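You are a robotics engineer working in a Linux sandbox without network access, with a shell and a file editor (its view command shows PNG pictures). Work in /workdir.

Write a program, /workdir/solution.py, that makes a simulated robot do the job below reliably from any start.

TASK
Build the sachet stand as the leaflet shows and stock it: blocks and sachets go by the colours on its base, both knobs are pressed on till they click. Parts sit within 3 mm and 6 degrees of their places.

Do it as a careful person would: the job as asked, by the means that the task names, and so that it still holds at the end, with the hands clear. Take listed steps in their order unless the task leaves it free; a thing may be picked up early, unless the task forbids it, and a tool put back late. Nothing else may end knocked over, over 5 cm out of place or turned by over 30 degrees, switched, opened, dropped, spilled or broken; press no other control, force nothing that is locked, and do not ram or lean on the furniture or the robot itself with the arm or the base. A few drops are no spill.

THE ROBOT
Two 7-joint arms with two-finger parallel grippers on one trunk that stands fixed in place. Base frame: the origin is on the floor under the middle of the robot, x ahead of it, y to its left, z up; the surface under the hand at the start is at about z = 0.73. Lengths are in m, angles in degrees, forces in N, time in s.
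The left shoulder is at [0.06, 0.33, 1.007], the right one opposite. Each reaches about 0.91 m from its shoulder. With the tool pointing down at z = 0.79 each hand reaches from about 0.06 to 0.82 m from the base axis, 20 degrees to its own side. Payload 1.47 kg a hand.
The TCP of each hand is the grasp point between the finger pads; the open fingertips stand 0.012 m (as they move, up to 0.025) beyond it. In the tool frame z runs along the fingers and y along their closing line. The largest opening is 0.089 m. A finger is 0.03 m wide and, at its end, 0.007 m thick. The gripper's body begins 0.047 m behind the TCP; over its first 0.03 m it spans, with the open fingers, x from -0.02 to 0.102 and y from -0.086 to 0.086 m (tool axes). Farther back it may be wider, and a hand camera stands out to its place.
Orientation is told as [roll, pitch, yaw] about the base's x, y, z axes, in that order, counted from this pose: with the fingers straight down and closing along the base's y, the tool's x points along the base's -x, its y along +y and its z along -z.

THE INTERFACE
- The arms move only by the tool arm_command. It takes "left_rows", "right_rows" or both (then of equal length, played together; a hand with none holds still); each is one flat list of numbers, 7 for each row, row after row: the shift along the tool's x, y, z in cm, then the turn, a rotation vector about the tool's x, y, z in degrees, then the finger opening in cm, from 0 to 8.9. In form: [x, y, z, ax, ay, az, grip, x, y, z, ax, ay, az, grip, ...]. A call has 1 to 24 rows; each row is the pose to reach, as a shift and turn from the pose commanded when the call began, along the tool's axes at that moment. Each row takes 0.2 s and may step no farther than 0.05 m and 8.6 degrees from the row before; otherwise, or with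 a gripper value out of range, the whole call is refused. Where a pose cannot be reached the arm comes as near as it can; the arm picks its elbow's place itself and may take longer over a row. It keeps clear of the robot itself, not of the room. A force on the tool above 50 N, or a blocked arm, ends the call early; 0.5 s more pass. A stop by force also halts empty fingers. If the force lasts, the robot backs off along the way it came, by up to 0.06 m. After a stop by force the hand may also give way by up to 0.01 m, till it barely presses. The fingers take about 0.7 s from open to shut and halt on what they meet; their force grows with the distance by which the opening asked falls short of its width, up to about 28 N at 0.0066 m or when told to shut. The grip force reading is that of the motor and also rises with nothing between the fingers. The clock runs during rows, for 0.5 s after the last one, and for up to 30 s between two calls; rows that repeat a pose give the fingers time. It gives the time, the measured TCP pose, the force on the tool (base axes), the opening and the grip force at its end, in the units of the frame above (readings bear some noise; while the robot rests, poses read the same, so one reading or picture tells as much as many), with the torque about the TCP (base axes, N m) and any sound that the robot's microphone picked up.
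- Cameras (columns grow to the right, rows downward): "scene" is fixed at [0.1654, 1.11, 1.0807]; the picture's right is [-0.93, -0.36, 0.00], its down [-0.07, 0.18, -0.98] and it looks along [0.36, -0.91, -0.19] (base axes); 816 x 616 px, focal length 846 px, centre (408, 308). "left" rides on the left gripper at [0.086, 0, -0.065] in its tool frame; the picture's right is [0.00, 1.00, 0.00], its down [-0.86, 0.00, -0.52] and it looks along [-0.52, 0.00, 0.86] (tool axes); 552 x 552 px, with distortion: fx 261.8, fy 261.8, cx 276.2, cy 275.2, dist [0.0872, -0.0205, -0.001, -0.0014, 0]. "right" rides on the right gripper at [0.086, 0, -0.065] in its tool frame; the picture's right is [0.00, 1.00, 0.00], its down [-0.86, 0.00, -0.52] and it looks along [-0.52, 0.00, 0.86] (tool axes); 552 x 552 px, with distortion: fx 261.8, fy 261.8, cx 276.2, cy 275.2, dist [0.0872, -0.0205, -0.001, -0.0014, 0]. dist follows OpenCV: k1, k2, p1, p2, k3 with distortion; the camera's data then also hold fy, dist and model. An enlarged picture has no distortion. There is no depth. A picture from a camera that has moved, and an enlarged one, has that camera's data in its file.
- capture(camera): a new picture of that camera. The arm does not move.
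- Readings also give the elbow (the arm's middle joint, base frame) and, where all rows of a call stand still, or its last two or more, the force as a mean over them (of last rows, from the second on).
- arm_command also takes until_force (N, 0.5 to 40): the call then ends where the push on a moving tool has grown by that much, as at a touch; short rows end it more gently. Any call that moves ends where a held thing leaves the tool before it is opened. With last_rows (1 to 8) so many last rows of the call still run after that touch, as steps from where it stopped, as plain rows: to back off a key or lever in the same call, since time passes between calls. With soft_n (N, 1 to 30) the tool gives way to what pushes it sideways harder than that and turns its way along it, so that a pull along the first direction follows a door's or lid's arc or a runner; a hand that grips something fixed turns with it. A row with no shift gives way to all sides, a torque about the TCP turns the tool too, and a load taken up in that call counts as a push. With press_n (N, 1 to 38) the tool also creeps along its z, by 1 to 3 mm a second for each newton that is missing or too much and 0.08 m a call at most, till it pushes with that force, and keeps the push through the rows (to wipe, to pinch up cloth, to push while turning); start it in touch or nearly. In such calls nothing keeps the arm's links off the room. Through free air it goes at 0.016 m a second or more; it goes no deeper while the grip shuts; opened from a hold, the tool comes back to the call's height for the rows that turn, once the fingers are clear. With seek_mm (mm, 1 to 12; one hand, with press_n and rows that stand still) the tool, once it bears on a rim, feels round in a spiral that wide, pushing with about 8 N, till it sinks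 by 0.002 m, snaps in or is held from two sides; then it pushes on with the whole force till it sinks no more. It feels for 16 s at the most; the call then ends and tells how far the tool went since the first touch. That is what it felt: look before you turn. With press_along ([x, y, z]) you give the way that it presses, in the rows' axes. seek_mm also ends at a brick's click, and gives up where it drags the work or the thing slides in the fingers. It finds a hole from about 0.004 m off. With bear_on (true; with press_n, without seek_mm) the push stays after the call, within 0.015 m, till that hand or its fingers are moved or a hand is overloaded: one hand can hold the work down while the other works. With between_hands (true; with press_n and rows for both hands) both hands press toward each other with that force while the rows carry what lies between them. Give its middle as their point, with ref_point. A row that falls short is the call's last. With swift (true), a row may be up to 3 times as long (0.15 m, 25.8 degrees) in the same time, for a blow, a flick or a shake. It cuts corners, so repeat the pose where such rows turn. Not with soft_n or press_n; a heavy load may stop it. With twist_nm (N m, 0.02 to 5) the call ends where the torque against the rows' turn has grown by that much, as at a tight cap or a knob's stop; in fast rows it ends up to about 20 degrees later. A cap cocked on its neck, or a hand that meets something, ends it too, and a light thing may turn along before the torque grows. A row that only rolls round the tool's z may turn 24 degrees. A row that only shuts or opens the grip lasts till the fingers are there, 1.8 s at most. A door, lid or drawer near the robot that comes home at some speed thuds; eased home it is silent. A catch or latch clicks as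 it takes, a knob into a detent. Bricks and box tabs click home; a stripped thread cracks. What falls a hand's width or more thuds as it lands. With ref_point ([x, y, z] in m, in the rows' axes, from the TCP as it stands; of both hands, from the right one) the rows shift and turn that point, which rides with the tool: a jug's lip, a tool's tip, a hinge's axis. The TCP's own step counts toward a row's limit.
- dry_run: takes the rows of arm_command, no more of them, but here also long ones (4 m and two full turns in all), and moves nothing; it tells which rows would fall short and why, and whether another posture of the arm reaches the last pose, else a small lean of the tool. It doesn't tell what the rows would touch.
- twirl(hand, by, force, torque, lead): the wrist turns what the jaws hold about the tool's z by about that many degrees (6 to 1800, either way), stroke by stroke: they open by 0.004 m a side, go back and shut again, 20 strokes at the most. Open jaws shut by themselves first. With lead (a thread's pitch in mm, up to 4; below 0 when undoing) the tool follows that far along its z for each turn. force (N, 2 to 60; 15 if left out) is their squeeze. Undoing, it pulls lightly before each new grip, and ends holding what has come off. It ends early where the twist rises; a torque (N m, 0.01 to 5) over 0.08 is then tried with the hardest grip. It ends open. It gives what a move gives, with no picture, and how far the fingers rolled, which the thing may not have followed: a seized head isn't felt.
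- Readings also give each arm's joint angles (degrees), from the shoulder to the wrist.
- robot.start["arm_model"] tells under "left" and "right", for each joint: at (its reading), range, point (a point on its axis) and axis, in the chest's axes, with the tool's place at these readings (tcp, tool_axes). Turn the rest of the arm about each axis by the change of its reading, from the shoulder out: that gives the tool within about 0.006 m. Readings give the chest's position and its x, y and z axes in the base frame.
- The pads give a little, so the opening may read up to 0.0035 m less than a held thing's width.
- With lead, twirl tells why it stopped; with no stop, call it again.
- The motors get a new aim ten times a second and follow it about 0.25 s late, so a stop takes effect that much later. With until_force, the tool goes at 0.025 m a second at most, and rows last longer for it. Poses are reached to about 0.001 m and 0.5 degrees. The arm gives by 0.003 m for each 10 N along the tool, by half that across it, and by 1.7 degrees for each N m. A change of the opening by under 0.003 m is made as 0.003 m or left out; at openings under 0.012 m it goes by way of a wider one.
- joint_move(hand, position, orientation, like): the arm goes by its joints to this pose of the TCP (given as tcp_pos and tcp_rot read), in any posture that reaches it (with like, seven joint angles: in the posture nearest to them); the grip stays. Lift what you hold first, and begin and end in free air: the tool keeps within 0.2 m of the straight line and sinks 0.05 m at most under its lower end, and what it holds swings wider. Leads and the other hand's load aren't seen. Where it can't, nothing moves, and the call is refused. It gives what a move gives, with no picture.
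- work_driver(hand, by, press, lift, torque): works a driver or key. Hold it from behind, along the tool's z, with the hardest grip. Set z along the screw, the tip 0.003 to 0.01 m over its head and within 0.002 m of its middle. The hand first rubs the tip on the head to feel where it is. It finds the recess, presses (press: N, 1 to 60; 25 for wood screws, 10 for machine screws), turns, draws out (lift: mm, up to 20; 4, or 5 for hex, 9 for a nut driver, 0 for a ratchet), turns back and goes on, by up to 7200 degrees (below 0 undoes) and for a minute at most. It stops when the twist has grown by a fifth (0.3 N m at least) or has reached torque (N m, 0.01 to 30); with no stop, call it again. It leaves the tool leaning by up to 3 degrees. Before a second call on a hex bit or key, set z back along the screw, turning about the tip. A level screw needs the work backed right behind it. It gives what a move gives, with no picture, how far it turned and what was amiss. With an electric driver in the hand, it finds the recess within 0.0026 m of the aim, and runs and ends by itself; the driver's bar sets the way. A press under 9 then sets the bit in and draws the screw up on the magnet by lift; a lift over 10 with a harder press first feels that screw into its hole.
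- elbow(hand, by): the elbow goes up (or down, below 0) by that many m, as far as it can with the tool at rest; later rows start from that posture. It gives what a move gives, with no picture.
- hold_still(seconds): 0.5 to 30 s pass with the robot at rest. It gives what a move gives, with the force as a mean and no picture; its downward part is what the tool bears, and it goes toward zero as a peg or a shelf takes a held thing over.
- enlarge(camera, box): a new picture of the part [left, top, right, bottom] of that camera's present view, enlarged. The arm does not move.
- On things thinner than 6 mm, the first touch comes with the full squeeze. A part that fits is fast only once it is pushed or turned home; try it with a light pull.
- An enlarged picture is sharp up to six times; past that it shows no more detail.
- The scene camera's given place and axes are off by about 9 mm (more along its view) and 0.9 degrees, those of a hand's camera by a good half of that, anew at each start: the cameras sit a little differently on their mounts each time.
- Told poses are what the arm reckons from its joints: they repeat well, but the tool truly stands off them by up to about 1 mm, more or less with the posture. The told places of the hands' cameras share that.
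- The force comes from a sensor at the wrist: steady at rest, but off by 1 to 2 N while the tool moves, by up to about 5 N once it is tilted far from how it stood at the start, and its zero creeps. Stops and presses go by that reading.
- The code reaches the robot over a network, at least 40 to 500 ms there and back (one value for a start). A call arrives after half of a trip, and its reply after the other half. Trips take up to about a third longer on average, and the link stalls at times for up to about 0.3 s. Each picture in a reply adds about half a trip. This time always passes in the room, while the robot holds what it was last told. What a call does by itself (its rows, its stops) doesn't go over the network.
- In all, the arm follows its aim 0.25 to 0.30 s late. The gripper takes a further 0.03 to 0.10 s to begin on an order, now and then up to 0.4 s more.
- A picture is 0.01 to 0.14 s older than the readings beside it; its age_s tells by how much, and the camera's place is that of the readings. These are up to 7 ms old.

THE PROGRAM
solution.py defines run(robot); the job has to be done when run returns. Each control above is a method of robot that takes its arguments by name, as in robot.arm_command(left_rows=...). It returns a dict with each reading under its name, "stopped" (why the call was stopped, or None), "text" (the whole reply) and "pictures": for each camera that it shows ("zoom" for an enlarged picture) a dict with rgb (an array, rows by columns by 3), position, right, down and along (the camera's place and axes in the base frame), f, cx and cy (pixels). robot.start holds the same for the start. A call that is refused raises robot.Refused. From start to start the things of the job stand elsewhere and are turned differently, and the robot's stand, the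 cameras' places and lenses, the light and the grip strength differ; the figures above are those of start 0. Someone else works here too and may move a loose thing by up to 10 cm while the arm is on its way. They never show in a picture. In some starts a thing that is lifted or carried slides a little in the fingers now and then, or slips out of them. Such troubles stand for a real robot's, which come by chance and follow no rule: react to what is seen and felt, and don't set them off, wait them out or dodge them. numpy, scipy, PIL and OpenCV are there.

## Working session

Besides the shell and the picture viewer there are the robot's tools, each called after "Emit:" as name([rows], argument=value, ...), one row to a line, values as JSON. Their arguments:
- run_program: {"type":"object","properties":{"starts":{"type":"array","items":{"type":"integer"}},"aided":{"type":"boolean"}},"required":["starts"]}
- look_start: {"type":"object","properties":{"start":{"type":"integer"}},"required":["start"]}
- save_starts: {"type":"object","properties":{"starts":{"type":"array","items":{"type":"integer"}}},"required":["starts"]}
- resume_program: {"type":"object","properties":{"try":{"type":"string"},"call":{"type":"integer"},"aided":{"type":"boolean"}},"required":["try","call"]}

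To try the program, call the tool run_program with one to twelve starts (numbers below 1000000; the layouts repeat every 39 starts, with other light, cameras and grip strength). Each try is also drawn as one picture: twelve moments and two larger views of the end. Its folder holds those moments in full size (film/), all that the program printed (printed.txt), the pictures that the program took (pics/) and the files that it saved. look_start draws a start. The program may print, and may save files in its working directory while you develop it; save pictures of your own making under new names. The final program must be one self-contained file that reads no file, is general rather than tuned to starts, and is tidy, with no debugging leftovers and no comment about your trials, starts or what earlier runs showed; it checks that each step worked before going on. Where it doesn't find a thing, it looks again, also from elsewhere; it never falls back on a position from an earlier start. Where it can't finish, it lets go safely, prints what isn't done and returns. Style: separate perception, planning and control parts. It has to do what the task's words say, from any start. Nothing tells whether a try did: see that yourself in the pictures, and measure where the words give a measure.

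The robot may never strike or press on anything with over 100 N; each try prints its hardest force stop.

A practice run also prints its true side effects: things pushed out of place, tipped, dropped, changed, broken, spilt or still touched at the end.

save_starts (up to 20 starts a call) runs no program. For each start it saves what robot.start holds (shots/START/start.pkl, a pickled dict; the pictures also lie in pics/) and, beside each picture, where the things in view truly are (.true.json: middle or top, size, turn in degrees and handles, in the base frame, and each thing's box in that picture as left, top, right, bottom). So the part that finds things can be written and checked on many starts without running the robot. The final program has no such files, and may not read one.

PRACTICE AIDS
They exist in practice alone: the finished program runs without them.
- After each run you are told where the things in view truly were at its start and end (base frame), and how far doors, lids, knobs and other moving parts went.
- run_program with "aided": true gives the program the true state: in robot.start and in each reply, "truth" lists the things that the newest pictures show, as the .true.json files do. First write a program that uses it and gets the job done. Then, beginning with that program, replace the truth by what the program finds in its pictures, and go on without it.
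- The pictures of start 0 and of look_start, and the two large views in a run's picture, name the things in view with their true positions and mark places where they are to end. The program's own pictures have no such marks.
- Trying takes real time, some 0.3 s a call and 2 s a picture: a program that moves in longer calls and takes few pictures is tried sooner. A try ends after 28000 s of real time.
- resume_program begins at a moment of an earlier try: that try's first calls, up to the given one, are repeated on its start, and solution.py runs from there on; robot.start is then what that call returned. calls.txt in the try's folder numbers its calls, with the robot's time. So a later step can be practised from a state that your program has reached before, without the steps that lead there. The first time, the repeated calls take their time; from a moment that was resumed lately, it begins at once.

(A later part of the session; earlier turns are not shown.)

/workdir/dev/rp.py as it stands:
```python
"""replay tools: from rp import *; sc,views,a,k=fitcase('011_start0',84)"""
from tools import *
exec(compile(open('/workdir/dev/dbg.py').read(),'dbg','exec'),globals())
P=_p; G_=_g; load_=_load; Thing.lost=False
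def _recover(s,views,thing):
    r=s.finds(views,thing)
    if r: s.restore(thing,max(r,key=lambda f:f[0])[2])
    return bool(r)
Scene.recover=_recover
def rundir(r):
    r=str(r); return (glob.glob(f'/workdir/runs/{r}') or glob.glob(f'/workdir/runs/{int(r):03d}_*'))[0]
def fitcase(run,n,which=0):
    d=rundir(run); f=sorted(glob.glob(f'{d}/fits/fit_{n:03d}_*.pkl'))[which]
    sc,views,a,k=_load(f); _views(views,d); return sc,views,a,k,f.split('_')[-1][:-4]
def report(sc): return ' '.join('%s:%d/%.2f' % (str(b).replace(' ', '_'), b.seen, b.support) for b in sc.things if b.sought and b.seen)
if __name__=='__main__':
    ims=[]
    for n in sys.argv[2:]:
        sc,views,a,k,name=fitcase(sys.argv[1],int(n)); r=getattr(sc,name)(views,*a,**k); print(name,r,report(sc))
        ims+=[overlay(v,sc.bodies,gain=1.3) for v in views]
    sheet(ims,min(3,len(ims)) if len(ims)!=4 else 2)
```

Emit:
run_program(starts=[74,75,76,77,78,79,80,81,82,83,84,85])

```text
start 74: the program ran to its end; ended at 1071 s after 511 calls; force stops 0; side effects: none; picture: runs/044_start74/film.png
truly, at the start (base frame, m): stand base middle [0.578, -0.044, 0.738], turned -88.0 degrees; end board middle [0.527, 0.172, 0.816], turned 0.0 degrees; side rail middle [0.595, 0.248, 0.755], turned 0.0 degrees; end board middle [0.663, 0.172, 0.816], turned 0.0 degrees; side rail middle [0.595, 0.21, 0.755], turned 0.0 degrees; top bar middle [0.43, 0.094, 0.736], turned 92.0 degrees; drinks sign middle [0.595, 0.134, 0.758], turned 0.0 degrees; sachet block middle [0.777, -0.304, 0.748], turned -16.0 degrees; lime sachet middle [0.58, -0.335, 0.775], turned -90.0 degrees; lime sachet middle [0.682, -0.335, 0.775], turned -90.0 degrees; sachet block middle [0.44, -0.143, 0.748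], turned -129.0 degrees; cherry sachet middle [0.509, -0.335, 0.775], turned -90.0 degrees; cherry sachet middle [0.611, -0.335, 0.775], turned -90.0 degrees; sachet block middle [0.689, -0.194, 0.748], turned 80.0 degrees; plum sachet middle [0.543, -0.335, 0.775], turned -90.0 degrees; plum sachet middle [0.645, -0.335, 0.775], turned -90.0 degrees
truly, at the end (base frame, m): stand base middle [0.578, -0.044, 0.738], turned -88.0 degrees; end board middle [0.582, -0.149, 0.817], turned 2.0 degrees; side rail middle [0.536, -0.045, 0.766], turned 92.0 degrees; end board middle [0.574, 0.062, 0.817], turned 2.0 degrees; side rail middle [0.62, -0.042, 0.766], turned 92.0 degrees; top bar middle [0.578, -0.043, 0.877], turned 92.0 degrees; drinks sign middle [0.578, -0.043, 0.899], turned 93.0 degrees; sachet block middle [0.576, 0.023, 0.759], turned 2.0 degrees; lime sachet middle [0.576, 0.011, 0.786], turned 2.0 degrees; lime sachet middle [0.575, 0.037, 0.786], turned -178.0 degrees; sachet block middle [0.577, -0.044, 0.759], turned 2.0 degrees; cherry sachet middle [0.578, -0.057, 0.786], turned 2.0 degrees; cherry sachet middle [0.578, -0.031, 0.786], turned 2.0 degrees; sachet block middle [0.581, -0.11, 0.759], turned 2.0 degrees; plum sachet middle [0.581, -0.095, 0.786], turned 2.0 degrees; plum sachet middle [0.581, -0.122, 0.786], turned 2.0 degrees
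the blue block is not where it was; END calls 511 sim 1071.1 real 1091 waiting 645 | fitted 17

start 75: the program ran to its end; ended at 993 s after 585 calls; force stops 0; side effects: none; picture: runs/044_start75/film.png
truly, at the start (base frame, m): stand base middle [0.512, -0.084, 0.738], turned -83.0 degrees; end board middle [0.427, 0.122, 0.816], turned 0.0 degrees; side rail middle [0.495, 0.198, 0.755], turned 0.0 degrees; end board middle [0.563, 0.122, 0.816], turned 0.0 degrees; side rail middle [0.495, 0.16, 0.755], turned 0.0 degrees; top bar middle [0.364, -0.077, 0.736], turned -92.0 degrees; drinks sign middle [0.495, 0.084, 0.758], turned 0.0 degrees; sachet block middle [0.653, -0.396, 0.748], turned 99.0 degrees; lime sachet middle [0.48, -0.385, 0.775], turned -90.0 degrees; lime sachet middle [0.582, -0.385, 0.775], turned -90.0 degrees; sachet block middle [0.376, -0.266, 0.748], turned -124.0 degrees; cherry sachet middle [0.409, -0.385, 0.775], turned -90.0 degrees; cherry sachet middle [0.511, -0.385, 0.775], turned -90.0 degrees; sachet block middle [0.556, -0.266, 0.748], turned 3.0 degrees; plum sachet middle [0.443, -0.385, 0.775], turned -90.0 degrees; plum sachet middle [0.545, -0.385, 0.775], turned -90.0 degrees
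truly, at the end (base frame, m): stand base middle [0.51, -0.085, 0.738], turned -82.0 degrees; end board middle [0.494, 0.019, 0.817], turned 9.0 degrees; side rail middle [0.468, -0.091, 0.766], turned -82.0 degrees; end board middle [0.525, -0.189, 0.817], turned 9.0 degrees; side rail middle [0.551, -0.079, 0.766], turned -82.0 degrees; top bar middle [0.509, -0.085, 0.877], turned -82.0 degrees; drinks sign middle [0.509, -0.085, 0.898], turned -82.0 degrees; sachet block middle [0.5, -0.02, 0.759], turned -171.0 degrees; lime sachet middle [0.503, -0.034, 0.786], turned 9.0 degrees; lime sachet middle [0.499, -0.008, 0.786], turned -171.0 degrees; sachet block middle [0.51, -0.084, 0.759], turned 8.0 degrees; cherry sachet middle [0.512, -0.096, 0.786], turned 8.0 degrees; cherry sachet middle [0.509, -0.071, 0.786], turned -172.0 degrees; sachet block middle [0.519, -0.149, 0.759], turned -171.0 degrees; plum sachet middle [0.522, -0.164, 0.786], turned 9.0 degrees; plum sachet middle [0.517, -0.138, 0.786], turned -171.0 degrees
the green block does not go in; the green block has turned in the fingers; the side rail slipped out of the fingers; END calls 585 sim 992.6 real 1158 waiting 616 | fitted 17

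start 76: the program ran to its end; ended at 759 s after 481 calls; force stops 0; side effects: none; picture: runs/044_start76/film.png
truly, at the start (base frame, m): stand base middle [0.61, 0.122, 0.738], turned -93.0 degrees; end board middle [0.477, 0.322, 0.816], turned 0.0 degrees; side rail middle [0.545, 0.398, 0.755], turned 0.0 degrees; end board middle [0.613, 0.322, 0.816], turned 0.0 degrees; side rail middle [0.545, 0.36, 0.755], turned 0.0 degrees; top bar middle [0.435, 0.111, 0.736], turned -92.0 degrees; drinks sign middle [0.545, 0.284, 0.758], turned 0.0 degrees; sachet block middle [0.699, -0.084, 0.748], turned 77.0 degrees; lime sachet middle [0.529, -0.185, 0.775], turned -90.0 degrees; lime sachet middle [0.631, -0.185, 0.775], turned -90.0 degrees; sachet block middle [0.429, -0.088, 0.748], turned 26.0 degrees; cherry sachet middle [0.459, -0.185, 0.775], turned -90.0 degrees; cherry sachet middle [0.561, -0.185, 0.775], turned -90.0 degrees; sachet block middle [0.576, -0.068, 0.748], turned 4.0 degrees; plum sachet middle [0.493, -0.185, 0.775], turned -90.0 degrees; plum sachet middle [0.595, -0.185, 0.775], turned -90.0 degrees
truly, at the end (base frame, m): stand base middle [0.61, 0.123, 0.738], turned -93.0 degrees; end board middle [0.605, 0.017, 0.817], turned -3.0 degrees; side rail middle [0.651, 0.12, 0.766], turned 87.0 degrees; end board middle [0.614, 0.227, 0.817], turned -3.0 degrees; side rail middle [0.568, 0.124, 0.766], turned 87.0 degrees; top bar middle [0.609, 0.122, 0.877], turned 87.0 degrees; drinks sign middle [0.609, 0.122, 0.898], turned 88.0 degrees; sachet block middle [0.613, 0.189, 0.759], turned -3.0 degrees; lime sachet middle [0.613, 0.176, 0.786], turned 177.0 degrees; lime sachet middle [0.614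, 0.204, 0.786], turned 177.0 degrees; sachet block middle [0.61, 0.123, 0.759], turned -2.0 degrees; cherry sachet middle [0.609, 0.108, 0.786], turned 178.0 degrees; cherry sachet middle [0.61, 0.135, 0.786], turned 178.0 degrees; sachet block middle [0.607, 0.057, 0.759], turned -3.0 degrees; plum sachet middle [0.606, 0.043, 0.786], turned 177.0 degrees; plum sachet middle [0.608, 0.069, 0.786], turned 177.0 degrees
END calls 481 sim 758.9 real 929 waiting 503 | fitted 17

start 77: the program ran to its end; ended at 807 s after 482 calls; force stops 0; side effects: none; picture: runs/044_start77/film.png
truly, at the start (base frame, m): stand base middle [0.653, 0.022, 0.738], turned -93.0 degrees; end board middle [0.577, 0.222, 0.816], turned 0.0 degrees; side rail middle [0.645, 0.298, 0.755], turned 0.0 degrees; end board middle [0.713, 0.222, 0.816], turned 0.0 degrees; side rail middle [0.645, 0.26, 0.755], turned 0.0 degrees; top bar middle [0.501, -0.017, 0.736], turned -75.0 degrees; drinks sign middle [0.645, 0.184, 0.758], turned 0.0 degrees; sachet block middle [0.802, -0.12, 0.748], turned 161.0 degrees; lime sachet middle [0.63, -0.285, 0.775], turned -90.0 degrees; lime sachet middle [0.732, -0.285, 0.775], turned -90.0 degrees; sachet block middle [0.543, -0.199, 0.748], turned -6.0 degrees; cherry sachet middle [0.559, -0.285, 0.775], turned -90.0 degrees; cherry sachet middle [0.661, -0.285, 0.775], turned -90.0 degrees; sachet block middle [0.693, -0.171, 0.748], turned -22.0 degrees; plum sachet middle [0.593, -0.285, 0.775], turned -90.0 degrees; plum sachet middle [0.695, -0.285, 0.775], turned -90.0 degrees
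truly, at the end (base frame, m): stand base middle [0.653, 0.022, 0.738], turned -93.0 degrees; end board middle [0.648, -0.083, 0.817], turned -3.0 degrees; side rail middle [0.611, 0.024, 0.766], turned 87.0 degrees; end board middle [0.658, 0.127, 0.817], turned -3.0 degrees; side rail middle [0.695, 0.02, 0.766], turned -93.0 degrees; top bar middle [0.653, 0.022, 0.877], turned -92.0 degrees; drinks sign middle [0.653, 0.022, 0.898], turned -92.0 degrees; sachet block middle [0.656, 0.088, 0.759], turned 178.0 degrees; lime sachet middle [0.656, 0.074, 0.786], turned 178.0 degrees; lime sachet middle [0.657, 0.103, 0.786], turned 178.0 degrees; sachet block middle [0.653, 0.021, 0.759], turned 177.0 degrees; cherry sachet middle [0.653, 0.009, 0.786], turned 177.0 degrees; cherry sachet middle [0.654, 0.034, 0.786], turned 177.0 degrees; sachet block middle [0.651, -0.044, 0.759], turned -3.0 degrees; plum sachet middle [0.65, -0.056, 0.786], turned 177.0 degrees; plum sachet middle [0.651, -0.032, 0.786], turned 178.0 degrees
END calls 482 sim 806.5 real 1087 waiting 505 | fitted 17

start 78: the program ran to its end; ended at 841 s after 453 calls; force stops 0; side effects: none; picture: runs/044_start78/film.png
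truly, at the start (base frame, m): stand base middle [0.587, 0.039, 0.738], turned -83.0 degrees; end board middle [0.527, 0.272, 0.816], turned 0.0 degrees; side rail middle [0.595, 0.348, 0.755], turned 0.0 degrees; end board middle [0.663, 0.272, 0.816], turned 0.0 degrees; side rail middle [0.595, 0.31, 0.755], turned 0.0 degrees; top bar middle [0.459, 0.063, 0.736], turned -82.0 degrees; drinks sign middle [0.595, 0.234, 0.758], turned 0.0 degrees; sachet block middle [0.716, -0.056, 0.748], turned 6.0 degrees; lime sachet middle [0.58, -0.235, 0.775], turned -90.0 degrees; lime sachet middle [0.682, -0.235, 0.775], turned -90.0 degrees; sachet block middle [0.455, -0.145, 0.748], turned -12.0 degrees; cherry sachet middle [0.509, -0.235, 0.775], turned -90.0 degrees; cherry sachet middle [0.611, -0.235, 0.775], turned -90.0 degrees; sachet block middle [0.644, -0.151, 0.748], turned -3.0 degrees; plum sachet middle [0.543, -0.235, 0.775], turned -90.0 degrees; plum sachet middle [0.645, -0.235, 0.775], turned -90.0 degrees
truly, at the end (base frame, m): stand base middle [0.587, 0.039, 0.738], turned -83.0 degrees; end board middle [0.6, -0.065, 0.817], turned 7.0 degrees; side rail middle [0.545, 0.034, 0.766], turned 97.0 degrees; end board middle [0.573, 0.143, 0.817], turned 7.0 degrees; side rail middle [0.628, 0.045, 0.766], turned -83.0 degrees; top bar middle [0.587, 0.039, 0.877], turned -83.0 degrees; drinks sign middle [0.586, 0.038, 0.898], turned -83.0 degrees; sachet block middle [0.579, 0.105, 0.759], turned 8.0 degrees; lime sachet middle [0.581, 0.092, 0.786], turned -172.0 degrees; lime sachet middle [0.577, 0.12, 0.786], turned -172.0 degrees; sachet block middle [0.587, 0.039, 0.759], turned 8.0 degrees; cherry sachet middle [0.589, 0.024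, 0.786], turned -172.0 degrees; cherry sachet middle [0.586, 0.052, 0.786], turned 8.0 degrees; sachet block middle [0.596, -0.026, 0.759], turned 8.0 degrees; plum sachet middle [0.598, -0.041, 0.786], turned -172.0 degrees; plum sachet middle [0.595, -0.011, 0.786], turned -172.0 degrees
END calls 453 sim 840.8 real 948 waiting 511 | fitted 17

start 79: the program ran to its end; ended at 1036 s after 521 calls; force stops 0; side effects: none; picture: runs/044_start79/film.png
truly, at the start (base frame, m): stand base middle [0.668, -0.114, 0.738], turned -91.0 degrees; end board middle [0.577, 0.122, 0.816], turned 0.0 degrees; side rail middle [0.645, 0.198, 0.755], turned 0.0 degrees; end board middle [0.713, 0.122, 0.816], turned 0.0 degrees; side rail middle [0.645, 0.16, 0.755], turned 0.0 degrees; top bar middle [0.537, -0.077, 0.736], turned 110.0 degrees; drinks sign middle [0.645, 0.084, 0.758], turned 0.0 degrees; sachet block middle [0.818, -0.205, 0.748], turned 83.0 degrees; lime sachet middle [0.63, -0.385, 0.775], turned -90.0 degrees; lime sachet middle [0.732, -0.385, 0.775], turned -90.0 degrees; sachet block middle [0.513, -0.263, 0.748], turned -133.0 degrees; cherry sachet middle [0.559, -0.385, 0.775], turned -90.0 degrees; cherry sachet middle [0.661, -0.385, 0.775], turned -90.0 degrees; sachet block middle [0.651, -0.295, 0.748], turned 10.0 degrees; plum sachet middle [0.593, -0.385, 0.775], turned -90.0 degrees; plum sachet middle [0.695, -0.385, 0.775], turned -90.0 degrees
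truly, at the end (base frame, m): stand base middle [0.668, -0.114, 0.738], turned -91.0 degrees; end board middle [0.666, -0.219, 0.817], turned -1.0 degrees; side rail middle [0.626, -0.113, 0.766], turned -91.0 degrees; end board middle [0.67, -0.009, 0.817], turned -1.0 degrees; side rail middle [0.71, -0.115, 0.766], turned -91.0 degrees; top bar middle [0.669, -0.114, 0.877], turned 89.0 degrees; drinks sign middle [0.669, -0.113, 0.898], turned -91.0 degrees; sachet block middle [0.669, -0.047, 0.759], turned 179.0 degrees; lime sachet middle [0.67, -0.062, 0.786], turned -1.0 degrees; lime sachet middle [0.67, -0.035, 0.786], turned -1.0 degrees; sachet block middle [0.668, -0.114, 0.759], turned -1.0 degrees; cherry sachet middle [0.669, -0.129, 0.786], turned -1.0 degrees; cherry sachet middle [0.669, -0.102, 0.786], turned -1.0 degrees; sachet block middle [0.667, -0.18, 0.759], turned 179.0 degrees; plum sachet middle [0.668, -0.192, 0.786], turned 0.0 degrees; plum sachet middle [0.668, -0.168, 0.786], turned -1.0 degrees
the top bar slipped out of the fingers; END calls 521 sim 1035.9 real 1227 waiting 587 | fitted 17

start 80: the program ran to its end; ended at 929 s after 506 calls; force stops 0; side effects: none; picture: runs/044_start80/film.png
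truly, at the start (base frame, m): stand base middle [0.688, -0.098, 0.738], turned -96.0 degrees; end board middle [0.577, 0.122, 0.816], turned 0.0 degrees; side rail middle [0.645, 0.198, 0.755], turned 0.0 degrees; end board middle [0.713, 0.122, 0.816], turned 0.0 degrees; side rail middle [0.645, 0.16, 0.755], turned 0.0 degrees; top bar middle [0.498, -0.097, 0.736], turned 90.0 degrees; drinks sign middle [0.645, 0.084, 0.758], turned 0.0 degrees; sachet block middle [0.749, -0.292, 0.748], turned -170.0 degrees; lime sachet middle [0.63, -0.385, 0.775], turned -90.0 degrees; lime sachet middle [0.732, -0.385, 0.775], turned -90.0 degrees; sachet block middle [0.505, -0.288, 0.748], turned -158.0 degrees; cherry sachet middle [0.559, -0.385, 0.775], turned -90.0 degrees; cherry sachet middle [0.661, -0.385, 0.775], turned -90.0 degrees; sachet block middle [0.636, -0.3, 0.748], turned -6.0 degrees; plum sachet middle [0.593, -0.385, 0.775], turned -90.0 degrees; plum sachet middle [0.695, -0.385, 0.775], turned -90.0 degrees
truly, at the end (base frame, m): stand base middle [0.688, -0.098, 0.738], turned -95.0 degrees; end board middle [0.677, -0.203, 0.817], turned -5.0 degrees; side rail middle [0.645, -0.094, 0.766], turned -96.0 degrees; end board middle [0.698, 0.006, 0.817], turned -5.0 degrees; side rail middle [0.729, -0.103, 0.766], turned 84.0 degrees; top bar middle [0.687, -0.098, 0.877], turned 84.0 degrees; drinks sign middle [0.687, -0.099, 0.898], turned -96.0 degrees; sachet block middle [0.694, -0.033, 0.759], turned -6.0 degrees; lime sachet middle [0.692, -0.045, 0.786], turned -6.0 degrees; lime sachet middle [0.696, -0.02, 0.786], turned -6.0 degrees; sachet block middle [0.688, -0.098, 0.759], turned -5.0 degrees; cherry sachet middle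 [0.687, -0.113, 0.786], turned -5.0 degrees; cherry sachet middle [0.689, -0.086, 0.786], turned -5.0 degrees; sachet block middle [0.682, -0.164, 0.759], turned -5.0 degrees; plum sachet middle [0.681, -0.178, 0.786], turned -5.0 degrees; plum sachet middle [0.683, -0.152, 0.786], turned -5.0 degrees
END calls 506 sim 929.2 real 1155 waiting 586 | fitted 17

start 81: the program ran to its end; ended at 833 s after 480 calls; force stops 0; side effects: none; picture: runs/044_start81/film.png
truly, at the start (base frame, m): stand base middle [0.496, -0.045, 0.738], turned -87.0 degrees; end board middle [0.427, 0.172, 0.816], turned 0.0 degrees; side rail middle [0.495, 0.248, 0.755], turned 0.0 degrees; end board middle [0.563, 0.172, 0.816], turned 0.0 degrees; side rail middle [0.495, 0.21, 0.755], turned 0.0 degrees; top bar middle [0.379, -0.057, 0.736], turned 101.0 degrees; drinks sign middle [0.495, 0.134, 0.758], turned 0.0 degrees; sachet block middle [0.65, -0.271, 0.748], turned 83.0 degrees; lime sachet middle [0.48, -0.335, 0.775], turned -90.0 degrees; lime sachet middle [0.582, -0.335, 0.775], turned -90.0 degrees; sachet block middle [0.337, -0.303, 0.748], turned 62.0 degrees; cherry sachet middle [0.409, -0.335, 0.775], turned -90.0 degrees; cherry sachet middle [0.511, -0.335, 0.775], turned -90.0 degrees; sachet block middle [0.483, -0.237, 0.748], turned 163.0 degrees; plum sachet middle [0.443, -0.335, 0.775], turned -90.0 degrees; plum sachet middle [0.545, -0.335, 0.775], turned -90.0 degrees
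truly, at the end (base frame, m): stand base middle [0.496, -0.045, 0.738], turned -87.0 degrees; end board middle [0.502, -0.15, 0.817], turned 3.0 degrees; side rail middle [0.454, -0.048, 0.766], turned -87.0 degrees; end board middle [0.491, 0.06, 0.817], turned 3.0 degrees; side rail middle [0.538, -0.043, 0.766], turned -87.0 degrees; top bar middle [0.496, -0.045, 0.877], turned 93.0 degrees; drinks sign middle [0.496, -0.044, 0.898], turned 93.0 degrees; sachet block middle [0.493, 0.022, 0.759], turned -177.0 degrees; lime sachet middle [0.495, 0.008, 0.786], turned 3.0 degrees; lime sachet middle [0.493, 0.035, 0.786], turned 3.0 degrees; sachet block middle [0.496, -0.045, 0.759], turned -177.0 degrees; cherry sachet middle [0.497, -0.057, 0.786], turned 3.0 degrees; cherry sachet middle [0.495, -0.03, 0.786], turned 3.0 degrees; sachet block middle [0.5, -0.111, 0.759], turned -177.0 degrees; plum sachet middle [0.501, -0.126, 0.786], turned 3.0 degrees; plum sachet middle [0.499, -0.096, 0.786], turned 3.0 degrees
END calls 480 sim 833.2 real 1014 waiting 523 | fitted 17

start 82: the program ran to its end; ended at 946 s after 524 calls; force stops 0; side effects: none; picture: runs/044_start82/film.png
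truly, at the start (base frame, m): stand base middle [0.562, -0.041, 0.738], turned -90.0 degrees; end board middle [0.477, 0.172, 0.816], turned 0.0 degrees; side rail middle [0.545, 0.248, 0.755], turned 0.0 degrees; end board middle [0.613, 0.172, 0.816], turned 0.0 degrees; side rail middle [0.545, 0.21, 0.755], turned 0.0 degrees; top bar middle [0.413, -0.015, 0.736], turned -65.0 degrees; drinks sign middle [0.545, 0.134, 0.758], turned 0.0 degrees; sachet block middle [0.714, -0.255, 0.748], turned -31.0 degrees; lime sachet middle [0.53, -0.335, 0.775], turned -90.0 degrees; lime sachet middle [0.632, -0.335, 0.775], turned -90.0 degrees; sachet block middle [0.418, -0.245, 0.748], turned -160.0 degrees; cherry sachet middle [0.459, -0.335, 0.775], turned -90.0 degrees; cherry sachet middle [0.561, -0.335, 0.775], turned -90.0 degrees; sachet block middle [0.601, -0.23, 0.748], turned -17.0 degrees; plum sachet middle [0.493, -0.335, 0.775], turned -90.0 degrees; plum sachet middle [0.595, -0.335, 0.775], turned -90.0 degrees
truly, at the end (base frame, m): stand base middle [0.562, -0.041, 0.738], turned -90.0 degrees; end board middle [0.562, -0.146, 0.817], turned 0.0 degrees; side rail middle [0.52, -0.041, 0.766], turned 90.0 degrees; end board middle [0.561, 0.064, 0.817], turned 0.0 degrees; side rail middle [0.604, -0.041, 0.766], turned 90.0 degrees; top bar middle [0.561, -0.041, 0.877], turned 90.0 degrees; drinks sign middle [0.561, -0.041, 0.898], turned -90.0 degrees; sachet block middle [0.561, 0.025, 0.759], turned 0.0 degrees; lime sachet middle [0.561, 0.01, 0.786], turned 0.0 degrees; lime sachet middle [0.56, 0.04, 0.786], turned 0.0 degrees; sachet block middle [0.562, -0.041, 0.759], turned -179.0 degrees; cherry sachet middle [0.562,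 -0.056, 0.786], turned 1.0 degrees; cherry sachet middle [0.562, -0.028, 0.786], turned -179.0 degrees; sachet block middle [0.562, -0.107, 0.759], turned 0.0 degrees; plum sachet middle [0.563, -0.12, 0.786], turned 0.0 degrees; plum sachet middle [0.562, -0.093, 0.786], turned 0.0 degrees
the side rail slipped out of the fingers; the top bar is not where it was; END calls 524 sim 945.4 real 1023 waiting 564 | fitted 17

start 83: the program ran to its end; ended at 1096 s after 539 calls; force stops 0; side effects: none; picture: runs/044_start83/film.png
truly, at the start (base frame, m): stand base middle [0.677, -0.032, 0.738], turned -92.0 degrees; end board middle [0.627, 0.172, 0.816], turned 0.0 degrees; side rail middle [0.695, 0.248, 0.755], turned 0.0 degrees; end board middle [0.763, 0.172, 0.816], turned 0.0 degrees; side rail middle [0.695, 0.21, 0.755], turned 0.0 degrees; top bar middle [0.576, -0.027, 0.736], turned -88.0 degrees; drinks sign middle [0.695, 0.134, 0.758], turned 0.0 degrees; sachet block middle [0.774, -0.223, 0.748], turned 103.0 degrees; lime sachet middle [0.68, -0.335, 0.775], turned -90.0 degrees; lime sachet middle [0.782, -0.335, 0.775], turned -90.0 degrees; sachet block middle [0.565, -0.234, 0.748], turned -114.0 degrees; cherry sachet middle [0.609, -0.335, 0.775], turned -90.0 degrees; cherry sachet middle [0.711, -0.335, 0.775], turned -90.0 degrees; sachet block middle [0.665, -0.24, 0.748], turned -175.0 degrees; plum sachet middle [0.643, -0.335, 0.775], turned -90.0 degrees; plum sachet middle [0.745, -0.335, 0.775], turned -90.0 degrees
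truly, at the end (base frame, m): stand base middle [0.677, -0.032, 0.738], turned -91.0 degrees; end board middle [0.674, -0.137, 0.817], turned -2.0 degrees; side rail middle [0.635, -0.031, 0.766], turned 89.0 degrees; end board middle [0.68, 0.073, 0.817], turned -2.0 degrees; side rail middle [0.719, -0.033, 0.766], turned -92.0 degrees; top bar middle [0.676, -0.032, 0.877], turned 88.0 degrees; drinks sign middle [0.676, -0.032, 0.898], turned -92.0 degrees; sachet block middle [0.679, 0.035, 0.759], turned 179.0 degrees; lime sachet middle [0.679, 0.02, 0.786], turned -1.0 degrees; lime sachet middle [0.679, 0.047, 0.786], turned 178.0 degrees; sachet block middle [0.677, -0.032, 0.759], turned -1.0 degrees; cherry sachet middle [0.677, -0.047, 0.786], turned 179.0 degrees; cherry sachet middle [0.678, -0.017, 0.786], turned -1.0 degrees; sachet block middle [0.676, -0.098, 0.759], turned 179.0 degrees; plum sachet middle [0.676, -0.11, 0.786], turned -1.0 degrees; plum sachet middle [0.676, -0.084, 0.786], turned -1.0 degrees
the sign does not sit right; END calls 539 sim 1095.9 real 1189 waiting 624 | fitted 17

start 84: the program ran to its end; ended at 951 s after 541 calls; force stops 0; side effects: none; picture: runs/044_start84/film.png
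truly, at the start (base frame, m): stand base middle [0.552, 0.039, 0.738], turned -79.0 degrees; end board middle [0.477, 0.272, 0.816], turned 0.0 degrees; side rail middle [0.545, 0.348, 0.755], turned 0.0 degrees; end board middle [0.613, 0.272, 0.816], turned 0.0 degrees; side rail middle [0.545, 0.31, 0.755], turned 0.0 degrees; top bar middle [0.417, 0.041, 0.736], turned -85.0 degrees; drinks sign middle [0.545, 0.234, 0.758], turned 0.0 degrees; sachet block middle [0.698, -0.192, 0.748], turned -104.0 degrees; lime sachet middle [0.53, -0.235, 0.775], turned -90.0 degrees; lime sachet middle [0.632, -0.235, 0.775], turned -90.0 degrees; sachet block middle [0.382, -0.236, 0.748], turned -90.0 degrees; cherry sachet middle [0.459, -0.235, 0.775], turned -90.0 degrees; cherry sachet middle [0.561, -0.235, 0.775], turned -90.0 degrees; sachet block middle [0.561, -0.147, 0.748], turned -174.0 degrees; plum sachet middle [0.493, -0.235, 0.775], turned -90.0 degrees; plum sachet middle [0.595, -0.235, 0.775], turned -90.0 degrees
truly, at the end (base frame, m): stand base middle [0.552, 0.039, 0.738], turned -79.0 degrees; end board middle [0.572, -0.064, 0.817], turned 11.0 degrees; side rail middle [0.511, 0.031, 0.766], turned -79.0 degrees; end board middle [0.532, 0.142, 0.817], turned 11.0 degrees; side rail middle [0.593, 0.047, 0.766], turned -79.0 degrees; top bar middle [0.552, 0.039, 0.877], turned -79.0 degrees; drinks sign middle [0.552, 0.039, 0.898], turned -79.0 degrees; sachet block middle [0.54, 0.104, 0.759], turned 11.0 degrees; lime sachet middle [0.543, 0.09, 0.786], turned -169.0 degrees; lime sachet middle [0.537, 0.118, 0.786], turned -169.0 degrees; sachet block middle [0.552, 0.039, 0.759], turned 11.0 degrees; cherry sachet middle [0.554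, 0.027, 0.786], turned 11.0 degrees; cherry sachet middle [0.548, 0.053, 0.786], turned 11.0 degrees; sachet block middle [0.565, -0.025, 0.759], turned -169.0 degrees; plum sachet middle [0.567, -0.037, 0.786], turned 11.0 degrees; plum sachet middle [0.563, -0.012, 0.786], turned -169.0 degrees
the red sachet slipped out of the fingers; the red sachet slipped out of the fingers; END calls 541 sim 950.6 real 1028 waiting 563 | fitted 17

start 85: the program ran to its end; ended at 698 s after 462 calls; force stops 0; side effects: none; picture: runs/044_start85/film.png
truly, at the start (base frame, m): stand base middle [0.62, 0.05, 0.738], turned -90.0 degrees; end board middle [0.527, 0.272, 0.816], turned 0.0 degrees; side rail middle [0.595, 0.348, 0.755], turned 0.0 degrees; end board middle [0.663, 0.272, 0.816], turned 0.0 degrees; side rail middle [0.595, 0.31, 0.755], turned 0.0 degrees; top bar middle [0.469, 0.051, 0.736], turned -107.0 degrees; drinks sign middle [0.595, 0.234, 0.758], turned 0.0 degrees; sachet block middle [0.707, -0.122, 0.748], turned -12.0 degrees; lime sachet middle [0.58, -0.235, 0.775], turned -90.0 degrees; lime sachet middle [0.682, -0.235, 0.775], turned -90.0 degrees; sachet block middle [0.44, -0.144, 0.748], turned 148.0 degrees; cherry sachet middle [0.509, -0.235, 0.775], turned -90.0 degrees; cherry sachet middle [0.611, -0.235, 0.775], turned -90.0 degrees; sachet block middle [0.565, -0.139, 0.748], turned -33.0 degrees; plum sachet middle [0.543, -0.235, 0.775], turned -90.0 degrees; plum sachet middle [0.645, -0.235, 0.775], turned -90.0 degrees
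truly, at the end (base frame, m): stand base middle [0.62, 0.05, 0.738], turned -90.0 degrees; end board middle [0.62, -0.055, 0.817], turned 0.0 degrees; side rail middle [0.578, 0.05, 0.766], turned -90.0 degrees; end board middle [0.62, 0.155, 0.817], turned 0.0 degrees; side rail middle [0.662, 0.05, 0.766], turned 90.0 degrees; top bar middle [0.62, 0.05, 0.877], turned -90.0 degrees; drinks sign middle [0.62, 0.05, 0.898], turned -90.0 degrees; sachet block middle [0.62, 0.116, 0.759], turned 1.0 degrees; lime sachet middle [0.621, 0.104, 0.786], turned -179.0 degrees; lime sachet middle [0.62, 0.131, 0.786], turned -179.0 degrees; sachet block middle [0.62, 0.05, 0.759], turned -180.0 degrees; cherry sachet middle [0.62, 0.038, 0.786], turned -180.0 degrees; cherry sachet middle [0.62, 0.063, 0.786], turned 180.0 degrees; sachet block middle [0.621, -0.015, 0.759], turned 0.0 degrees; plum sachet middle [0.621, -0.03, 0.786], turned 0.0 degrees; plum sachet middle [0.621, -0.004, 0.786], turned 0.0 degrees
END calls 462 sim 697.7 real 865 waiting 447 | fitted 17
```

```bash
cd /workdir; for d in runs/043_* runs/044_*; do echo -n "${d: -2}:$(grep -c snap $d/log.txt) "; done; echo; echo == 74; tail -12 runs/044_start74/log.txt | cut -c1-200 | sed 's/^ *//'; echo == 83; grep -B6 -A22 "does not sit" runs/044_start83/log.txt | cut -c1-170 | sed 's/^ *//'
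```

```text
62:0 63:2 64:2 65:2 66:2 67:2 68:2 69:2 70:0 71:2 72:2 73:2 74:2 75:2 76:2 77:2 78:2 79:2 80:2 81:2 82:2 83:2 84:2 85:2 
== 74
-- #493 1035s insert left tilt 15 open/drop (16, 0) cost 0.6 (0.0s)
fit_498_measure 1.5s base:310/0.93 sign:421/0.91 end_board:361/0.92 end_board:181/0.84 side_rail:88/0.90 side_rail:354/0.73 red_block:24/0.96 green_block:19/0.95 blue_block:13/0.92 top_bar:1045/0.9
miss (1.7 -0.3 33.2 | -0.4 -0.0 -0.6) hold (0.1 -0.4 -0.5 | -0.2 0.1 0.4) drift (0.3 0.8 0.4 | -0.1 0.0 -0.0) (0.2 0.5 -0.6 | -0.1 0.1 0.0) base (579.4 -43.2 730.0 | -0.0 -0.0 92.2)
#499 1050s l [577.9 -25.1 938.5] F [0.4, -0.7, -0.8] w 0.0039  
fit_503_measure 1.3s base:340/0.91 sign:504/0.92 end_board:487/0.93 end_board:165/0.84 side_rail:111/0.95 side_rail:395/0.79 red_block:40/0.93 green_block:22/0.95 blue_block:14/1.00 top_bar:1041/0.
miss (0.2 -0.3 12.8 | -0.3 0.3 0.1) hold (0.3 -0.1 -0.5 | -0.6 0.2 0.4) drift (0.5 1.0 0.6 | -0.1 -0.0 -0.0) (0.3 0.4 -0.8 | -0.1 0.1 0.0) base (579.0 -43.5 730.0 | -0.0 -0.0 92.2)
#504 1059s l [578.  -25.9 925.7] F [0.4, -0.6, 0.1] w 0.0039 STOP 16  
low (-0.4 -0.3 -0.0 | -0.2 0.1 0.1)
fit_509_inspect 0.6s base:306/0.95 sign:455/0.85 end_board:346/0.92 end_board:179/0.85 side_rail:85/0.89 side_rail:352/0.76 red_block:24/0.96 green_block:19/0.95 blue_block:13/1.00 top_bar:857/0.93
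at (578.9 -43.2 874.6 | -0.2 0.1 92.3) in parent (0.3 0.1 144.6 | -0.1 0.2 0.2)
fitted: sign
END calls 511 sim 1071.1 real 1091 waiting 645
== 83
fit_485_measure 1.5s base:587/0.94 sign:529/0.88 end_board:569/0.83 end_board:331/0.79 side_rail:364/0.96 side_rail:650/0.93 red_block:219/0.95 green_block:105/0.97 bl
miss (0.5 0.2 12.5 | 0.1 -0.0 -0.2) hold (0.2 -0.4 -0.4 | 0.3 -0.3 0.4) drift (-0.5 -0.0 0.0 | 0.1 0.1 0.0) (-0.5 -0.2 -1.3 | -0.0 0.2 0.1) base (677.6 -31.6 730.0 
#486 996s l [677.4  12.8 927.7] F [0.8, -0.2, 3.9] w 0.004  
low (0.8 0.1 0.1 | 0.4 -0.1 -0.1)
fit_491_inspect 1.2s base:426/0.94 sign:424/0.87 end_board:349/0.84 end_board:193/0.79 side_rail:196/0.97 side_rail:457/0.91 red_block:120/0.97 green_block:58/0.97 blu
at (676.5 -32.2 875.1 | -3.8 3.8 -91.7) in parent (-0.8 1.0 145.1 | 0.2 -7.6 179.7)
the sign does not sit right
-- #491 999s search sign from [678.45 -32.2  898.48] (0.0s)
fit_514_finds 6.7s  ['709 True (675.9 -32.3 875.1 | -3.8 4.1 -91.5)', '459 True (680.9 -32.3 875.0 | 1.0 -0.8 -91.5)']
== #514 1041s sign right tilt 31 w4 bite 26 at (3 0 53) z(-0.50 0.00 -0.87) open 22 cost 4.0 sites 2 (0.0s)
fit_516_locate 0.0s sign:118/0.98 True
at (675.6 -31.7 875.1 | -3.8 4.1 -91.6) in parent 
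fit_518_locate 0.0s sign:122/1.00 True
at (675.6 -32.0 875.2 | -3.8 4.1 -91.4) in parent 
#519 1058s r [680.4 -34.9 926.6] F [0.0, -0.4, 0.7] w 0.022  
#520 shut w 4.0 f 26.0 F [ 0.5 -0.1  3. ]
#521 1061s r [680.3 -36.  947.3] F [0.2, -0.4, 0.1] w 0.004  
-- #521 1061s insert right tilt 30 open/drop (16, 0) cost 1.3 (0.0s)
fit_525_measure 1.0s base:386/0.74 sign:368/0.89 end_board:187/0.87 end_board:213/0.89 side_rail:155/0.99 side_rail:384/0.88 red_block:113/0.94 green_block:80/0.96 blu
miss (0.3 0.7 32.1 | 0.3 0.4 0.3) hold (-1.0 0.2 0.7 | 0.0 0.2 -0.4) drift (-0.3 0.1 -0.3 | 0.0 0.0 -0.0) (-0.6 0.5 -1.7 | 0.0 0.2 -0.1) base (677.2 -32.0 730.0 | -
#526 1068s r [675.8 -33.7 940. ] F [-0.3, -0.2, 0.4] w 0.004  
fit_530_measure 3.9s base:514/0.82 sign:418/0.82 end_board:187/0.87 end_board:262/0.87 side_rail:279/0.99 side_rail:514/0.94 red_block:194/0.93 green_block:175/0.95 bl
miss (-0.4 -0.3 12.2 | -0.1 0.0 -0.1) hold (-0.8 0.3 0.5 | 0.2 0.3 -0.4) drift (-0.5 -0.2 0.0 | -0.1 -0.1 -0.0) (-0.9 0.5 -1.6 | 0.0 0.2 -0.1) base (677.2 -32.2 730
#531 1078s r [676.3 -34.1 928.2] F [0.4, -0.4, 4.2] w 0.004  
low (-0.1 0.5 0.4 | 0.2 0.1 -0.0)
fit_536_inspect 0.7s base:377/0.77 sign:414/0.93 end_board:198/0.88 end_board:227/0.90 side_rail:160/0.98 side_rail:398/0.91 red_block:123/0.95 green_block:100/0.98 bl
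at (675.9 -31.5 874.9 | 0.1 0.0 -91.9) in parent (0.7 1.2 144.9 | -0.1 0.1 179.7)
fitted: sign
END calls 539 sim 1095.9 real 1189 waiting 624
```

```bash
cd /workdir; awk '/== .*green block/{f=1} f{print} /fitted: green block/{exit}' runs/044_start75/log.txt | cut -c1-190 | sed 's/^ *//' | sed -e 's/drift.*base/base/' | head -90
```

```text
== #80 161s green block right tilt 0 w74 bite 26 at (0 0 27) z(0.00 0.00 -1.00) open 89 cost 0.8 sites 2 (0.1s)
fit_082_locate 0.1s green_block:363/0.99 True
at (652.9 -395.0 729.5 | -0.0 -0.0 99.0) in parent 
fit_084_locate 0.1s green_block:363/0.99 True
at (652.7 -395.5 729.1 | -0.0 -0.0 99.0) in parent 
#85 171s r [ 652.3 -395.4  755.6] F [0.0, -0.2, 0.2] w 0.0889  
#86 shut w 74.1 f 27.7 F [0.4 0.1 2.5]
#87 174s r [ 652.3 -396.2  775.1] F [0.1, -0.1, -0.7] w 0.0741  
-- #87 174s insert right tilt 0 open/drop (86, 0) cost 0.2 (0.2s)
fit_091_measure 17.2s base:580/0.91 red_block:109/0.92 green_block:633/0.73 blue_block:215/0.99 True
miss (-0.6 -4.4 29.6 | -0.9 -0.1 -0.4) hold (3.3 0.2 1.1 | 0.4 1.0 0.2) base (512.9 -85.4 730.0 | -0.0 0.0 97.5)
#92 185s r [503.6 -23.6 777.7] F [0.3, 0.2, -0.5] w 0.0741  
fit_096_measure 26.6s base:739/0.88 red_block:420/0.99 green_block:946/0.84 blue_block:86/0.87 True
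miss (-0.6 0.0 10.4 | 0.2 0.5 0.6) hold (3.4 0.3 1.0 | 0.1 0.8 -0.3) base (512.3 -84.5 730.0 | -0.0 0.0 97.5)
#97 193s r [503.  -23.3 774.7] F [0.1, -0.1, -0.3] w 0.0741 STOP 3 ( 
low (0.3 -0.5 7.4 | -0.1 -0.2 0.0)
#98 195s r [502.6 -23.6 774.4] F [0.0, -0.4, 0.5] w 0.0741 STOP 5 ( 
low (0.4 -0.8 7.2 | -0.4 -0.4 0.1)
#99 196s r [503.7 -23.9 774.8] F [-0.2, 0.0, 1.0] w 0.0741 STOP 5 ( 
low (0.2 0.4 7.5 | 0.1 0.1 0.0)
#100 198s r [502.5 -23.5 774.8] F [-0.3, 0.1, 1.1] w 0.0741 STOP 5 ( 
low (-0.1 0.3 7.5 | 0.1 0.1 0.1)
#101 200s r [504.3 -24.6 773.8] F [-0.1, -0.1, 1.0] w 0.0741 STOP 6 ( 
low (-0.7 0.2 6.5 | 0.2 0.1 0.1)
#102 202s r [503.9 -23.2 774. ] F [-0.1, 0.1, 0.7] w 0.0741 STOP 5 ( 
low (-0.2 0.7 6.7 | 0.2 0.1 0.1)
#103 203s r [503.2 -24.1 774.2] F [1.0, 0.3, 0.4] w 0.0741 STOP 5 ( 
low (-1.2 0.1 6.9 | 0.2 0.1 0.1)
#104 205s r [503.3 -23.5 774. ] F [0.2, 0.0, 1.0] w 0.0741 STOP 5 ( 
low (1.2 -0.7 6.7 | 0.2 0.1 0.1)
#105 207s r [503.2 -22.6 774.3] F [1.0, 0.0, 0.5] w 0.0741 STOP 5 ( 
low (-0.9 0.2 7.1 | -0.3 0.2 -0.3)
#106 208s r [502.1 -24.2 774.8] F [-0.2, -0.4, 1.0] w 0.0741 STOP 5 ( 
low (0.6 -1.4 7.6 | -0.4 -0.0 -0.3)
fit_111_measure 5.9s base:773/0.91 red_block:387/0.97 green_block:942/0.86 blue_block:44/0.77 True
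miss (0.1 0.5 9.7 | -0.3 0.2 -0.5) hold (3.3 0.3 1.1 | 0.0 0.8 -0.4) base (511.9 -84.6 730.0 | -0.0 0.0 97.8)
#112 214s r [503.3 -24.2 774.1] F [-0.2, 0.0, -0.5] w 0.0741 STOP 6 ( 
low (-0.8 0.7 6.7 | 0.1 -0.4 -0.1)
#113 216s r [503.  -22.5 774. ] F [-0.2, 0.0, 0.8] w 0.0741 STOP 6 ( 
low (-0.5 -0.5 6.6 | 0.2 -0.1 -0.1)
#114 218s r [502.1 -23.9 774. ] F [0.5, 0.2, 0.5] w 0.0741 STOP 5 ( 
low (-0.6 0.1 6.6 | 0.2 0.0 0.0)
#115 219s r [503.  -24.3 773.8] F [-0.2, 0.0, 0.6] w 0.0741 STOP 5 ( 
low (0.1 0.3 6.4 | 0.2 -0.1 -0.1)
#116 221s r [501.7 -22.3 774. ] F [0.4, 0.0, 0.6] w 0.0741 STOP 5 ( 
low (0.1 -0.4 6.6 | 0.2 0.0 0.0)
#117 223s r [501.6 -25.1 774.1] F [0.5, 0.2, 0.2] w 0.0741 STOP 5 ( 
low (0.2 0.3 6.7 | 0.2 0.0 -0.1)
#118 224s r [502.1 -23.3 773.9] F [-0.2, -0.1, 0.3] w 0.0741 STOP 4 ( 
low (1.3 0.1 6.5 | 0.2 -0.1 -0.1)
#119 226s r [501.6 -22.8 774. ] F [0.3, -0.3, 0.3] w 0.0741 STOP 5 ( 
low (-0.8 -0.5 6.6 | -0.2 0.0 0.3)
#120 228s r [502.6 -24.6 774.1] F [0.2, -0.3, 0.3] w 0.0741 STOP 5 ( 
low (0.4 -0.6 6.7 | -0.2 0.0 0.3)
#121 229s r [502.1 -21.8 773.9] F [0.1, -0.4, 0.4] w 0.0741 STOP 5 ( 
low (0.4 -0.4 6.5 | -0.2 0.0 -0.2)
fit_126_measure 5.6s base:781/0.88 red_block:464/1.00 green_block:942/0.86 blue_block:50/0.78 True
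miss (-1.8 -0.3 9.7 | -0.1 0.1 -0.5) hold (3.3 0.3 1.0 | 0.1 0.8 -0.4) base (510.9 -84.7 730.0 | -0.0 0.0 98.3)
#127 235s r [501.1 -23.7 774.6] F [-0.1, -0.3, 0.3] w 0.0741 STOP 6 ( 
low (-0.5 -0.3 7.4 | -0.3 -0.3 0.0)
#128 237s r [500.4 -24.6 774.5] F [0.0, -0.4, 0.4] w 0.0741 STOP 5 ( 
low (-0.2 -0.1 7.2 | -0.1 -0.4 0.0)
#129 239s r [501.5 -24.  774.1] F [-0.2, -0.6, 1.0] w 0.0741 STOP 5 ( 
low (-0.1 0.4 6.8 | 0.2 0.2 0.0)
#130 240s r [500.7 -24.4 774.3] F [2.2, 0.5, 0.1] w 0.0741 STOP 5 ( 
low (-1.4 1.2 7.0 | 0.1 0.4 0.1)
#131 242s r [499.4 -25.3 773.9] F [1.2, 0.1, 0.6] w 0.0741 STOP 5 ( 
low (1.6 -0.1 6.6 | 0.4 0.1 0.1)
#132 243s r [500.4 -23.6 774. ] F [-2.1, -1.4, 1.8] w 0.0741 STOP 3 ( 
low (0.9 1.0 6.7 | -0.0 -0.2 0.1)
#133 245s r [500.2 -23.6 774. ] F [-0.1, 0.0, 0.4] w 0.0741 STOP 5 ( 
low (-1.4 -1.1 6.7 | -0.1 -0.1 0.1)
#134 246s r [500.9 -23.6 773.8] F [-0.4, -0.4, 0.4] w 0.0741 STOP 4 ( 
low (1.4 -1.2 6.5 | -0.1 0.0 0.1)
#135 248s r [500.6 -23.1 774. ] F [-0.1, 0.0, 0.1] w 0.0741 STOP 4 ( 
low (-1.2 1.0 6.8 | -0.3 0.0 -0.4)
#136 249s r [500.6 -25.5 774.1] F [-0.1, -0.3, 0.7] w 0.0741 STOP 5 ( 
low (-0.6 -0.8 6.8 | -0.1 -0.2 0.0)
the green block does not go in
-- #138 252s insert right tilt 1 open/drop (86, 0) cost 0.1 (0.0s)
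fit_142_measure 12.5s base:605/0.86 red_block:169/0.34 green_block:490/0.66 blue_block:224/0.99 True
miss (-1.0 -7.8 32.4 | -37.2 0.0 -1.0) hold (0.7 0.1 2.2 | 0.3 38.1 0.5) base (510.1 -85.9 730.0 | -0.0 0.0 98.7)
the green block has turned in the fingers
-- #142 254s hand_over right gives w74 bite 26 at (0 -6 27) z(-0.01 0.62 -0.79), taken w36 bite 26 at (0 24 18) z(0.00 -1.00 0.00) at (442.0 1.5 1009.0 | 24.7 -29.5 6.3) (2.8s)
fit_152_gauge 12.6s green_block:630/0.82 True
hold (2.6 -1.2 5.5 | 0.2 -0.3 0.1) drift (1.3 0.0 0.4 | -0.2 0.0 0.1)
fit_155_gauge 13.2s green_block:608/0.84 True
hold (2.7 -1.2 5.5 | 0.4 -0.3 0.2) drift (2.5 0.4 -0.3 | -0.2 0.1 0.3)
#156 291s l [ 425.6    4.9 1038.8] F [-0.2, -0.2, 0.4] w 0.0499  
#157 shut w 35.9 f 27.9 F [-0.5  0.6  0.8]
```

```bash
cd /workdir; cat src/30_edges.py | sed -n 150,275p; ./py dev/rp.py 044_start75 96
```

```text
        view, camera = self.view, self.view.T
        local = apply(inv(camera) @ self.body.world, self.points)
        pixels = view.pixels(local)
        g = np.stack([((view.pixels(local + 0.01 * e) - pixels) * self.normals).sum(1) / 0.01
                      for e in np.eye(3)], axis=1)
        slopes = {}
        for frame, T, sign in [(view.mount, camera, -1), (view.drift, view.tool, -1),
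                               *((frame, frame.world, 1) for frame in self.body.chain)]:
            back = inv(T) @ camera
            own = sign * g @ back[:3, :3].T
            slopes[frame] = slopes.get(frame, 0) + np.c_[own, np.radians(np.cross(apply(back, local), own))]
        return ((pixels - self.origin) * self.normals).sum(1), slopes

    def match(self, offsets, width):
        """The way from each point to its most likely step of tone, in pixels, and the trust in that."""
        ways = self.steps - offsets[:, None]
        trust = self.strength * np.exp(-0.5 * (ways / self.width(width)[:, None]) ** 2)
        best = trust.argmax(1)[:, None]
        return np.take_along_axis(ways, best, 1)[:, 0], np.take_along_axis(trust, best, 1)[:, 0]

    def width(self, millimetres):
        return np.hypot(millimetres * self.zoom, 0.6)

    def scores(self, moves, width):
        """How well the edges would fit if the points were moved by each row of moves (pixels)."""
        line = np.arange(-2 * self.half, 2 * self.half + 1) / 2
        table = (self.strength[:, :, None] * np.exp(
            -0.5 * ((self.steps[:, :, None] - line) / self.width(width)[:, None, None]) ** 2)).max(1)
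        table[:, [0, -1]] = 0
        index = np.clip(np.rint(2 * moves + 2 * self.half).astype(np.int32), 0, len(line) - 1)
        return table[np.arange(self.count), index].sum(1)


def trace_all(views, bodies, reach, carrier=None):
    """The traces of the sought bodies, or only those that move with the frame carrier."""
    traces = []
    for view in views:
        sought = [b for b in bodies if b.sought and carrier in (None, view.drift, *b.chain)]
        if not sought:
            continue
        outlines = [b.shape.outline(apply(inv(b.world), view.T[:3, 3])) for b in sought]
        shown = view.shows(np.vstack([apply(b.world, o[0]) for b, o in zip(sought, outlines)]), bodies)
        parts = np.split(shown, np.cumsum([len(o[0]) for o in outlines])[:-1])
        traces += [Trace(view, b, o[0][keep], o[1][keep], reach)
                   for b, o, keep in zip(sought, outlines, parts) if keep.any()]
    return [t for t in traces if t.count]


def hunt(views, bodies, frame, spans, rounds=3, pull=0.01, draws=2500):
    """Search widely for the frame's pose, within spans (shifts and turns about its own axes)."""
    spans, back = np.array(spans, float), inv(frame.world)
    radius = max((np.linalg.norm(apply(back, b.corners), axis=1).mean() for b in bodies if frame in b.chain), default=0)
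    size = max(spans[:3].max(), np.radians(spans[3:].max()) * radius)
    traces = trace_all(views, bodies, 1.6 * size, frame)
    if not traces:
        return
    slopes = [t.offsets()[1][frame] for t in traces]
    random = np.random.default_rng(0)
    leaders, scale = np.zeros((1, 6)), 1.0
    for _ in range(rounds):
        tries = leaders[random.integers(len(leaders), size=draws)] + scale * spans * random.uniform(-1, 1, (draws, 6))
        tries = np.vstack([leaders, tries.clip(-spans, spans)])
        width = max(0.12 * scale * size, 0.25)
        score = sum(t.scores(tries @ s.T, width) for t, s in zip(traces, slopes))
        score = score * (1 - pull * ((tries / np.maximum(spans, 1e-9)) ** 2).sum(1))
        leaders = tries[np.argsort(-score)[:draws // 150]]
        scale *= 0.35
    frame.T = frame.T @ twist(leaders[0])


def hunt_from(views, bodies, frame, starts, spans):
    """Search from each of the starts and keep the best pose: the present one, unless another is clearly better."""
    results = []
    for k, T in enumerate([frame.T, *starts]):
        frame.T = T.copy()
        if k:
            hunt(views, bodies, frame, spans, 2)
        if not any(max(gap(frame.T, other)) < 0.7 for _, other in results):
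            frame.prior = frame.T.copy()
            results.append((refine(views, bodies, (0.6, 0.3), frame) * (1.0 if k else 1.04), frame.T))
    frame.T = max(results, key=lambda r: r[0])[1]
    frame.prior = frame.T.copy()


def refine(views, bodies, widths=(0.8, 0.4, 0.2), only=None):
    """Adjust the loose frames together, or only one, till the edges lie on the steps of tone.  Returns how well."""
    frames = [*(f for b in bodies if b.sought for f in b.chain), *(v.mount for v in views), *(v.drift for v in views)]
    frames = [f for f in dict.fromkeys(frames) if f.spread.any() and only in (None, f)]
    columns = {f: 6 * k + np.arange(6) for k, f in enumerate(frames)}
    stiffness = np.concatenate([1 / np.maximum(f.spread, 1e-4) ** 2 for f in frames] + [np.zeros(0)])
    for width in widths:
        traces = trace_all(views, bodies, 3 * width, only)
        for _ in range(3 if frames else 0):
            H = np.diag(stiffness)
            g = -stiffness * np.concatenate([untwist(inv(f.prior) @ f.T) for f in frames])
            for trace in traces:
                offsets, slopes = trace.offsets()
                ways, trust = trace.match(offsets, width)
                loose = [f for f in slopes if f in columns]
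                if loose:
                    J, index = np.hstack([slopes[f] for f in loose]), np.concatenate([columns[f] for f in loose])
                    weighted = J.T * (trust / (2 * trace.width(width)) ** 2)
                    H[np.ix_(index, index)] += weighted @ J
                    g[index] += weighted @ ways
            step = np.linalg.solve(H, g)
            for frame in frames:
                frame.T = frame.T @ twist(step[columns[frame]])
    for body in bodies:
        body.seen = body.matched = 0
    total = 0.0
    for trace in traces:
        trust = trace.match(trace.offsets()[0], 0.3)[1]
        trace.body.seen += trace.count
        trace.body.matched += int((trust > 0.2).sum())
        total += trust.sum()
    return total / (sum(t.count for t in traces) + 30)


def prepare(bodies, spreads):
    """Set up a fit: the frames in spreads are loose, and what rides on them shows its edges."""
    for frame in dict.fromkeys([*spreads, *(f for b in bodies for f in b.chain)]):
        frame.loosen(spreads.get(frame, FIXED))
    for body in bodies:
        body.sought = any(f in spreads for f in body.chain)
measure True base:739/0.88 red_block:420/0.99 green_block:946/0.84 blue_block:86/0.87
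```

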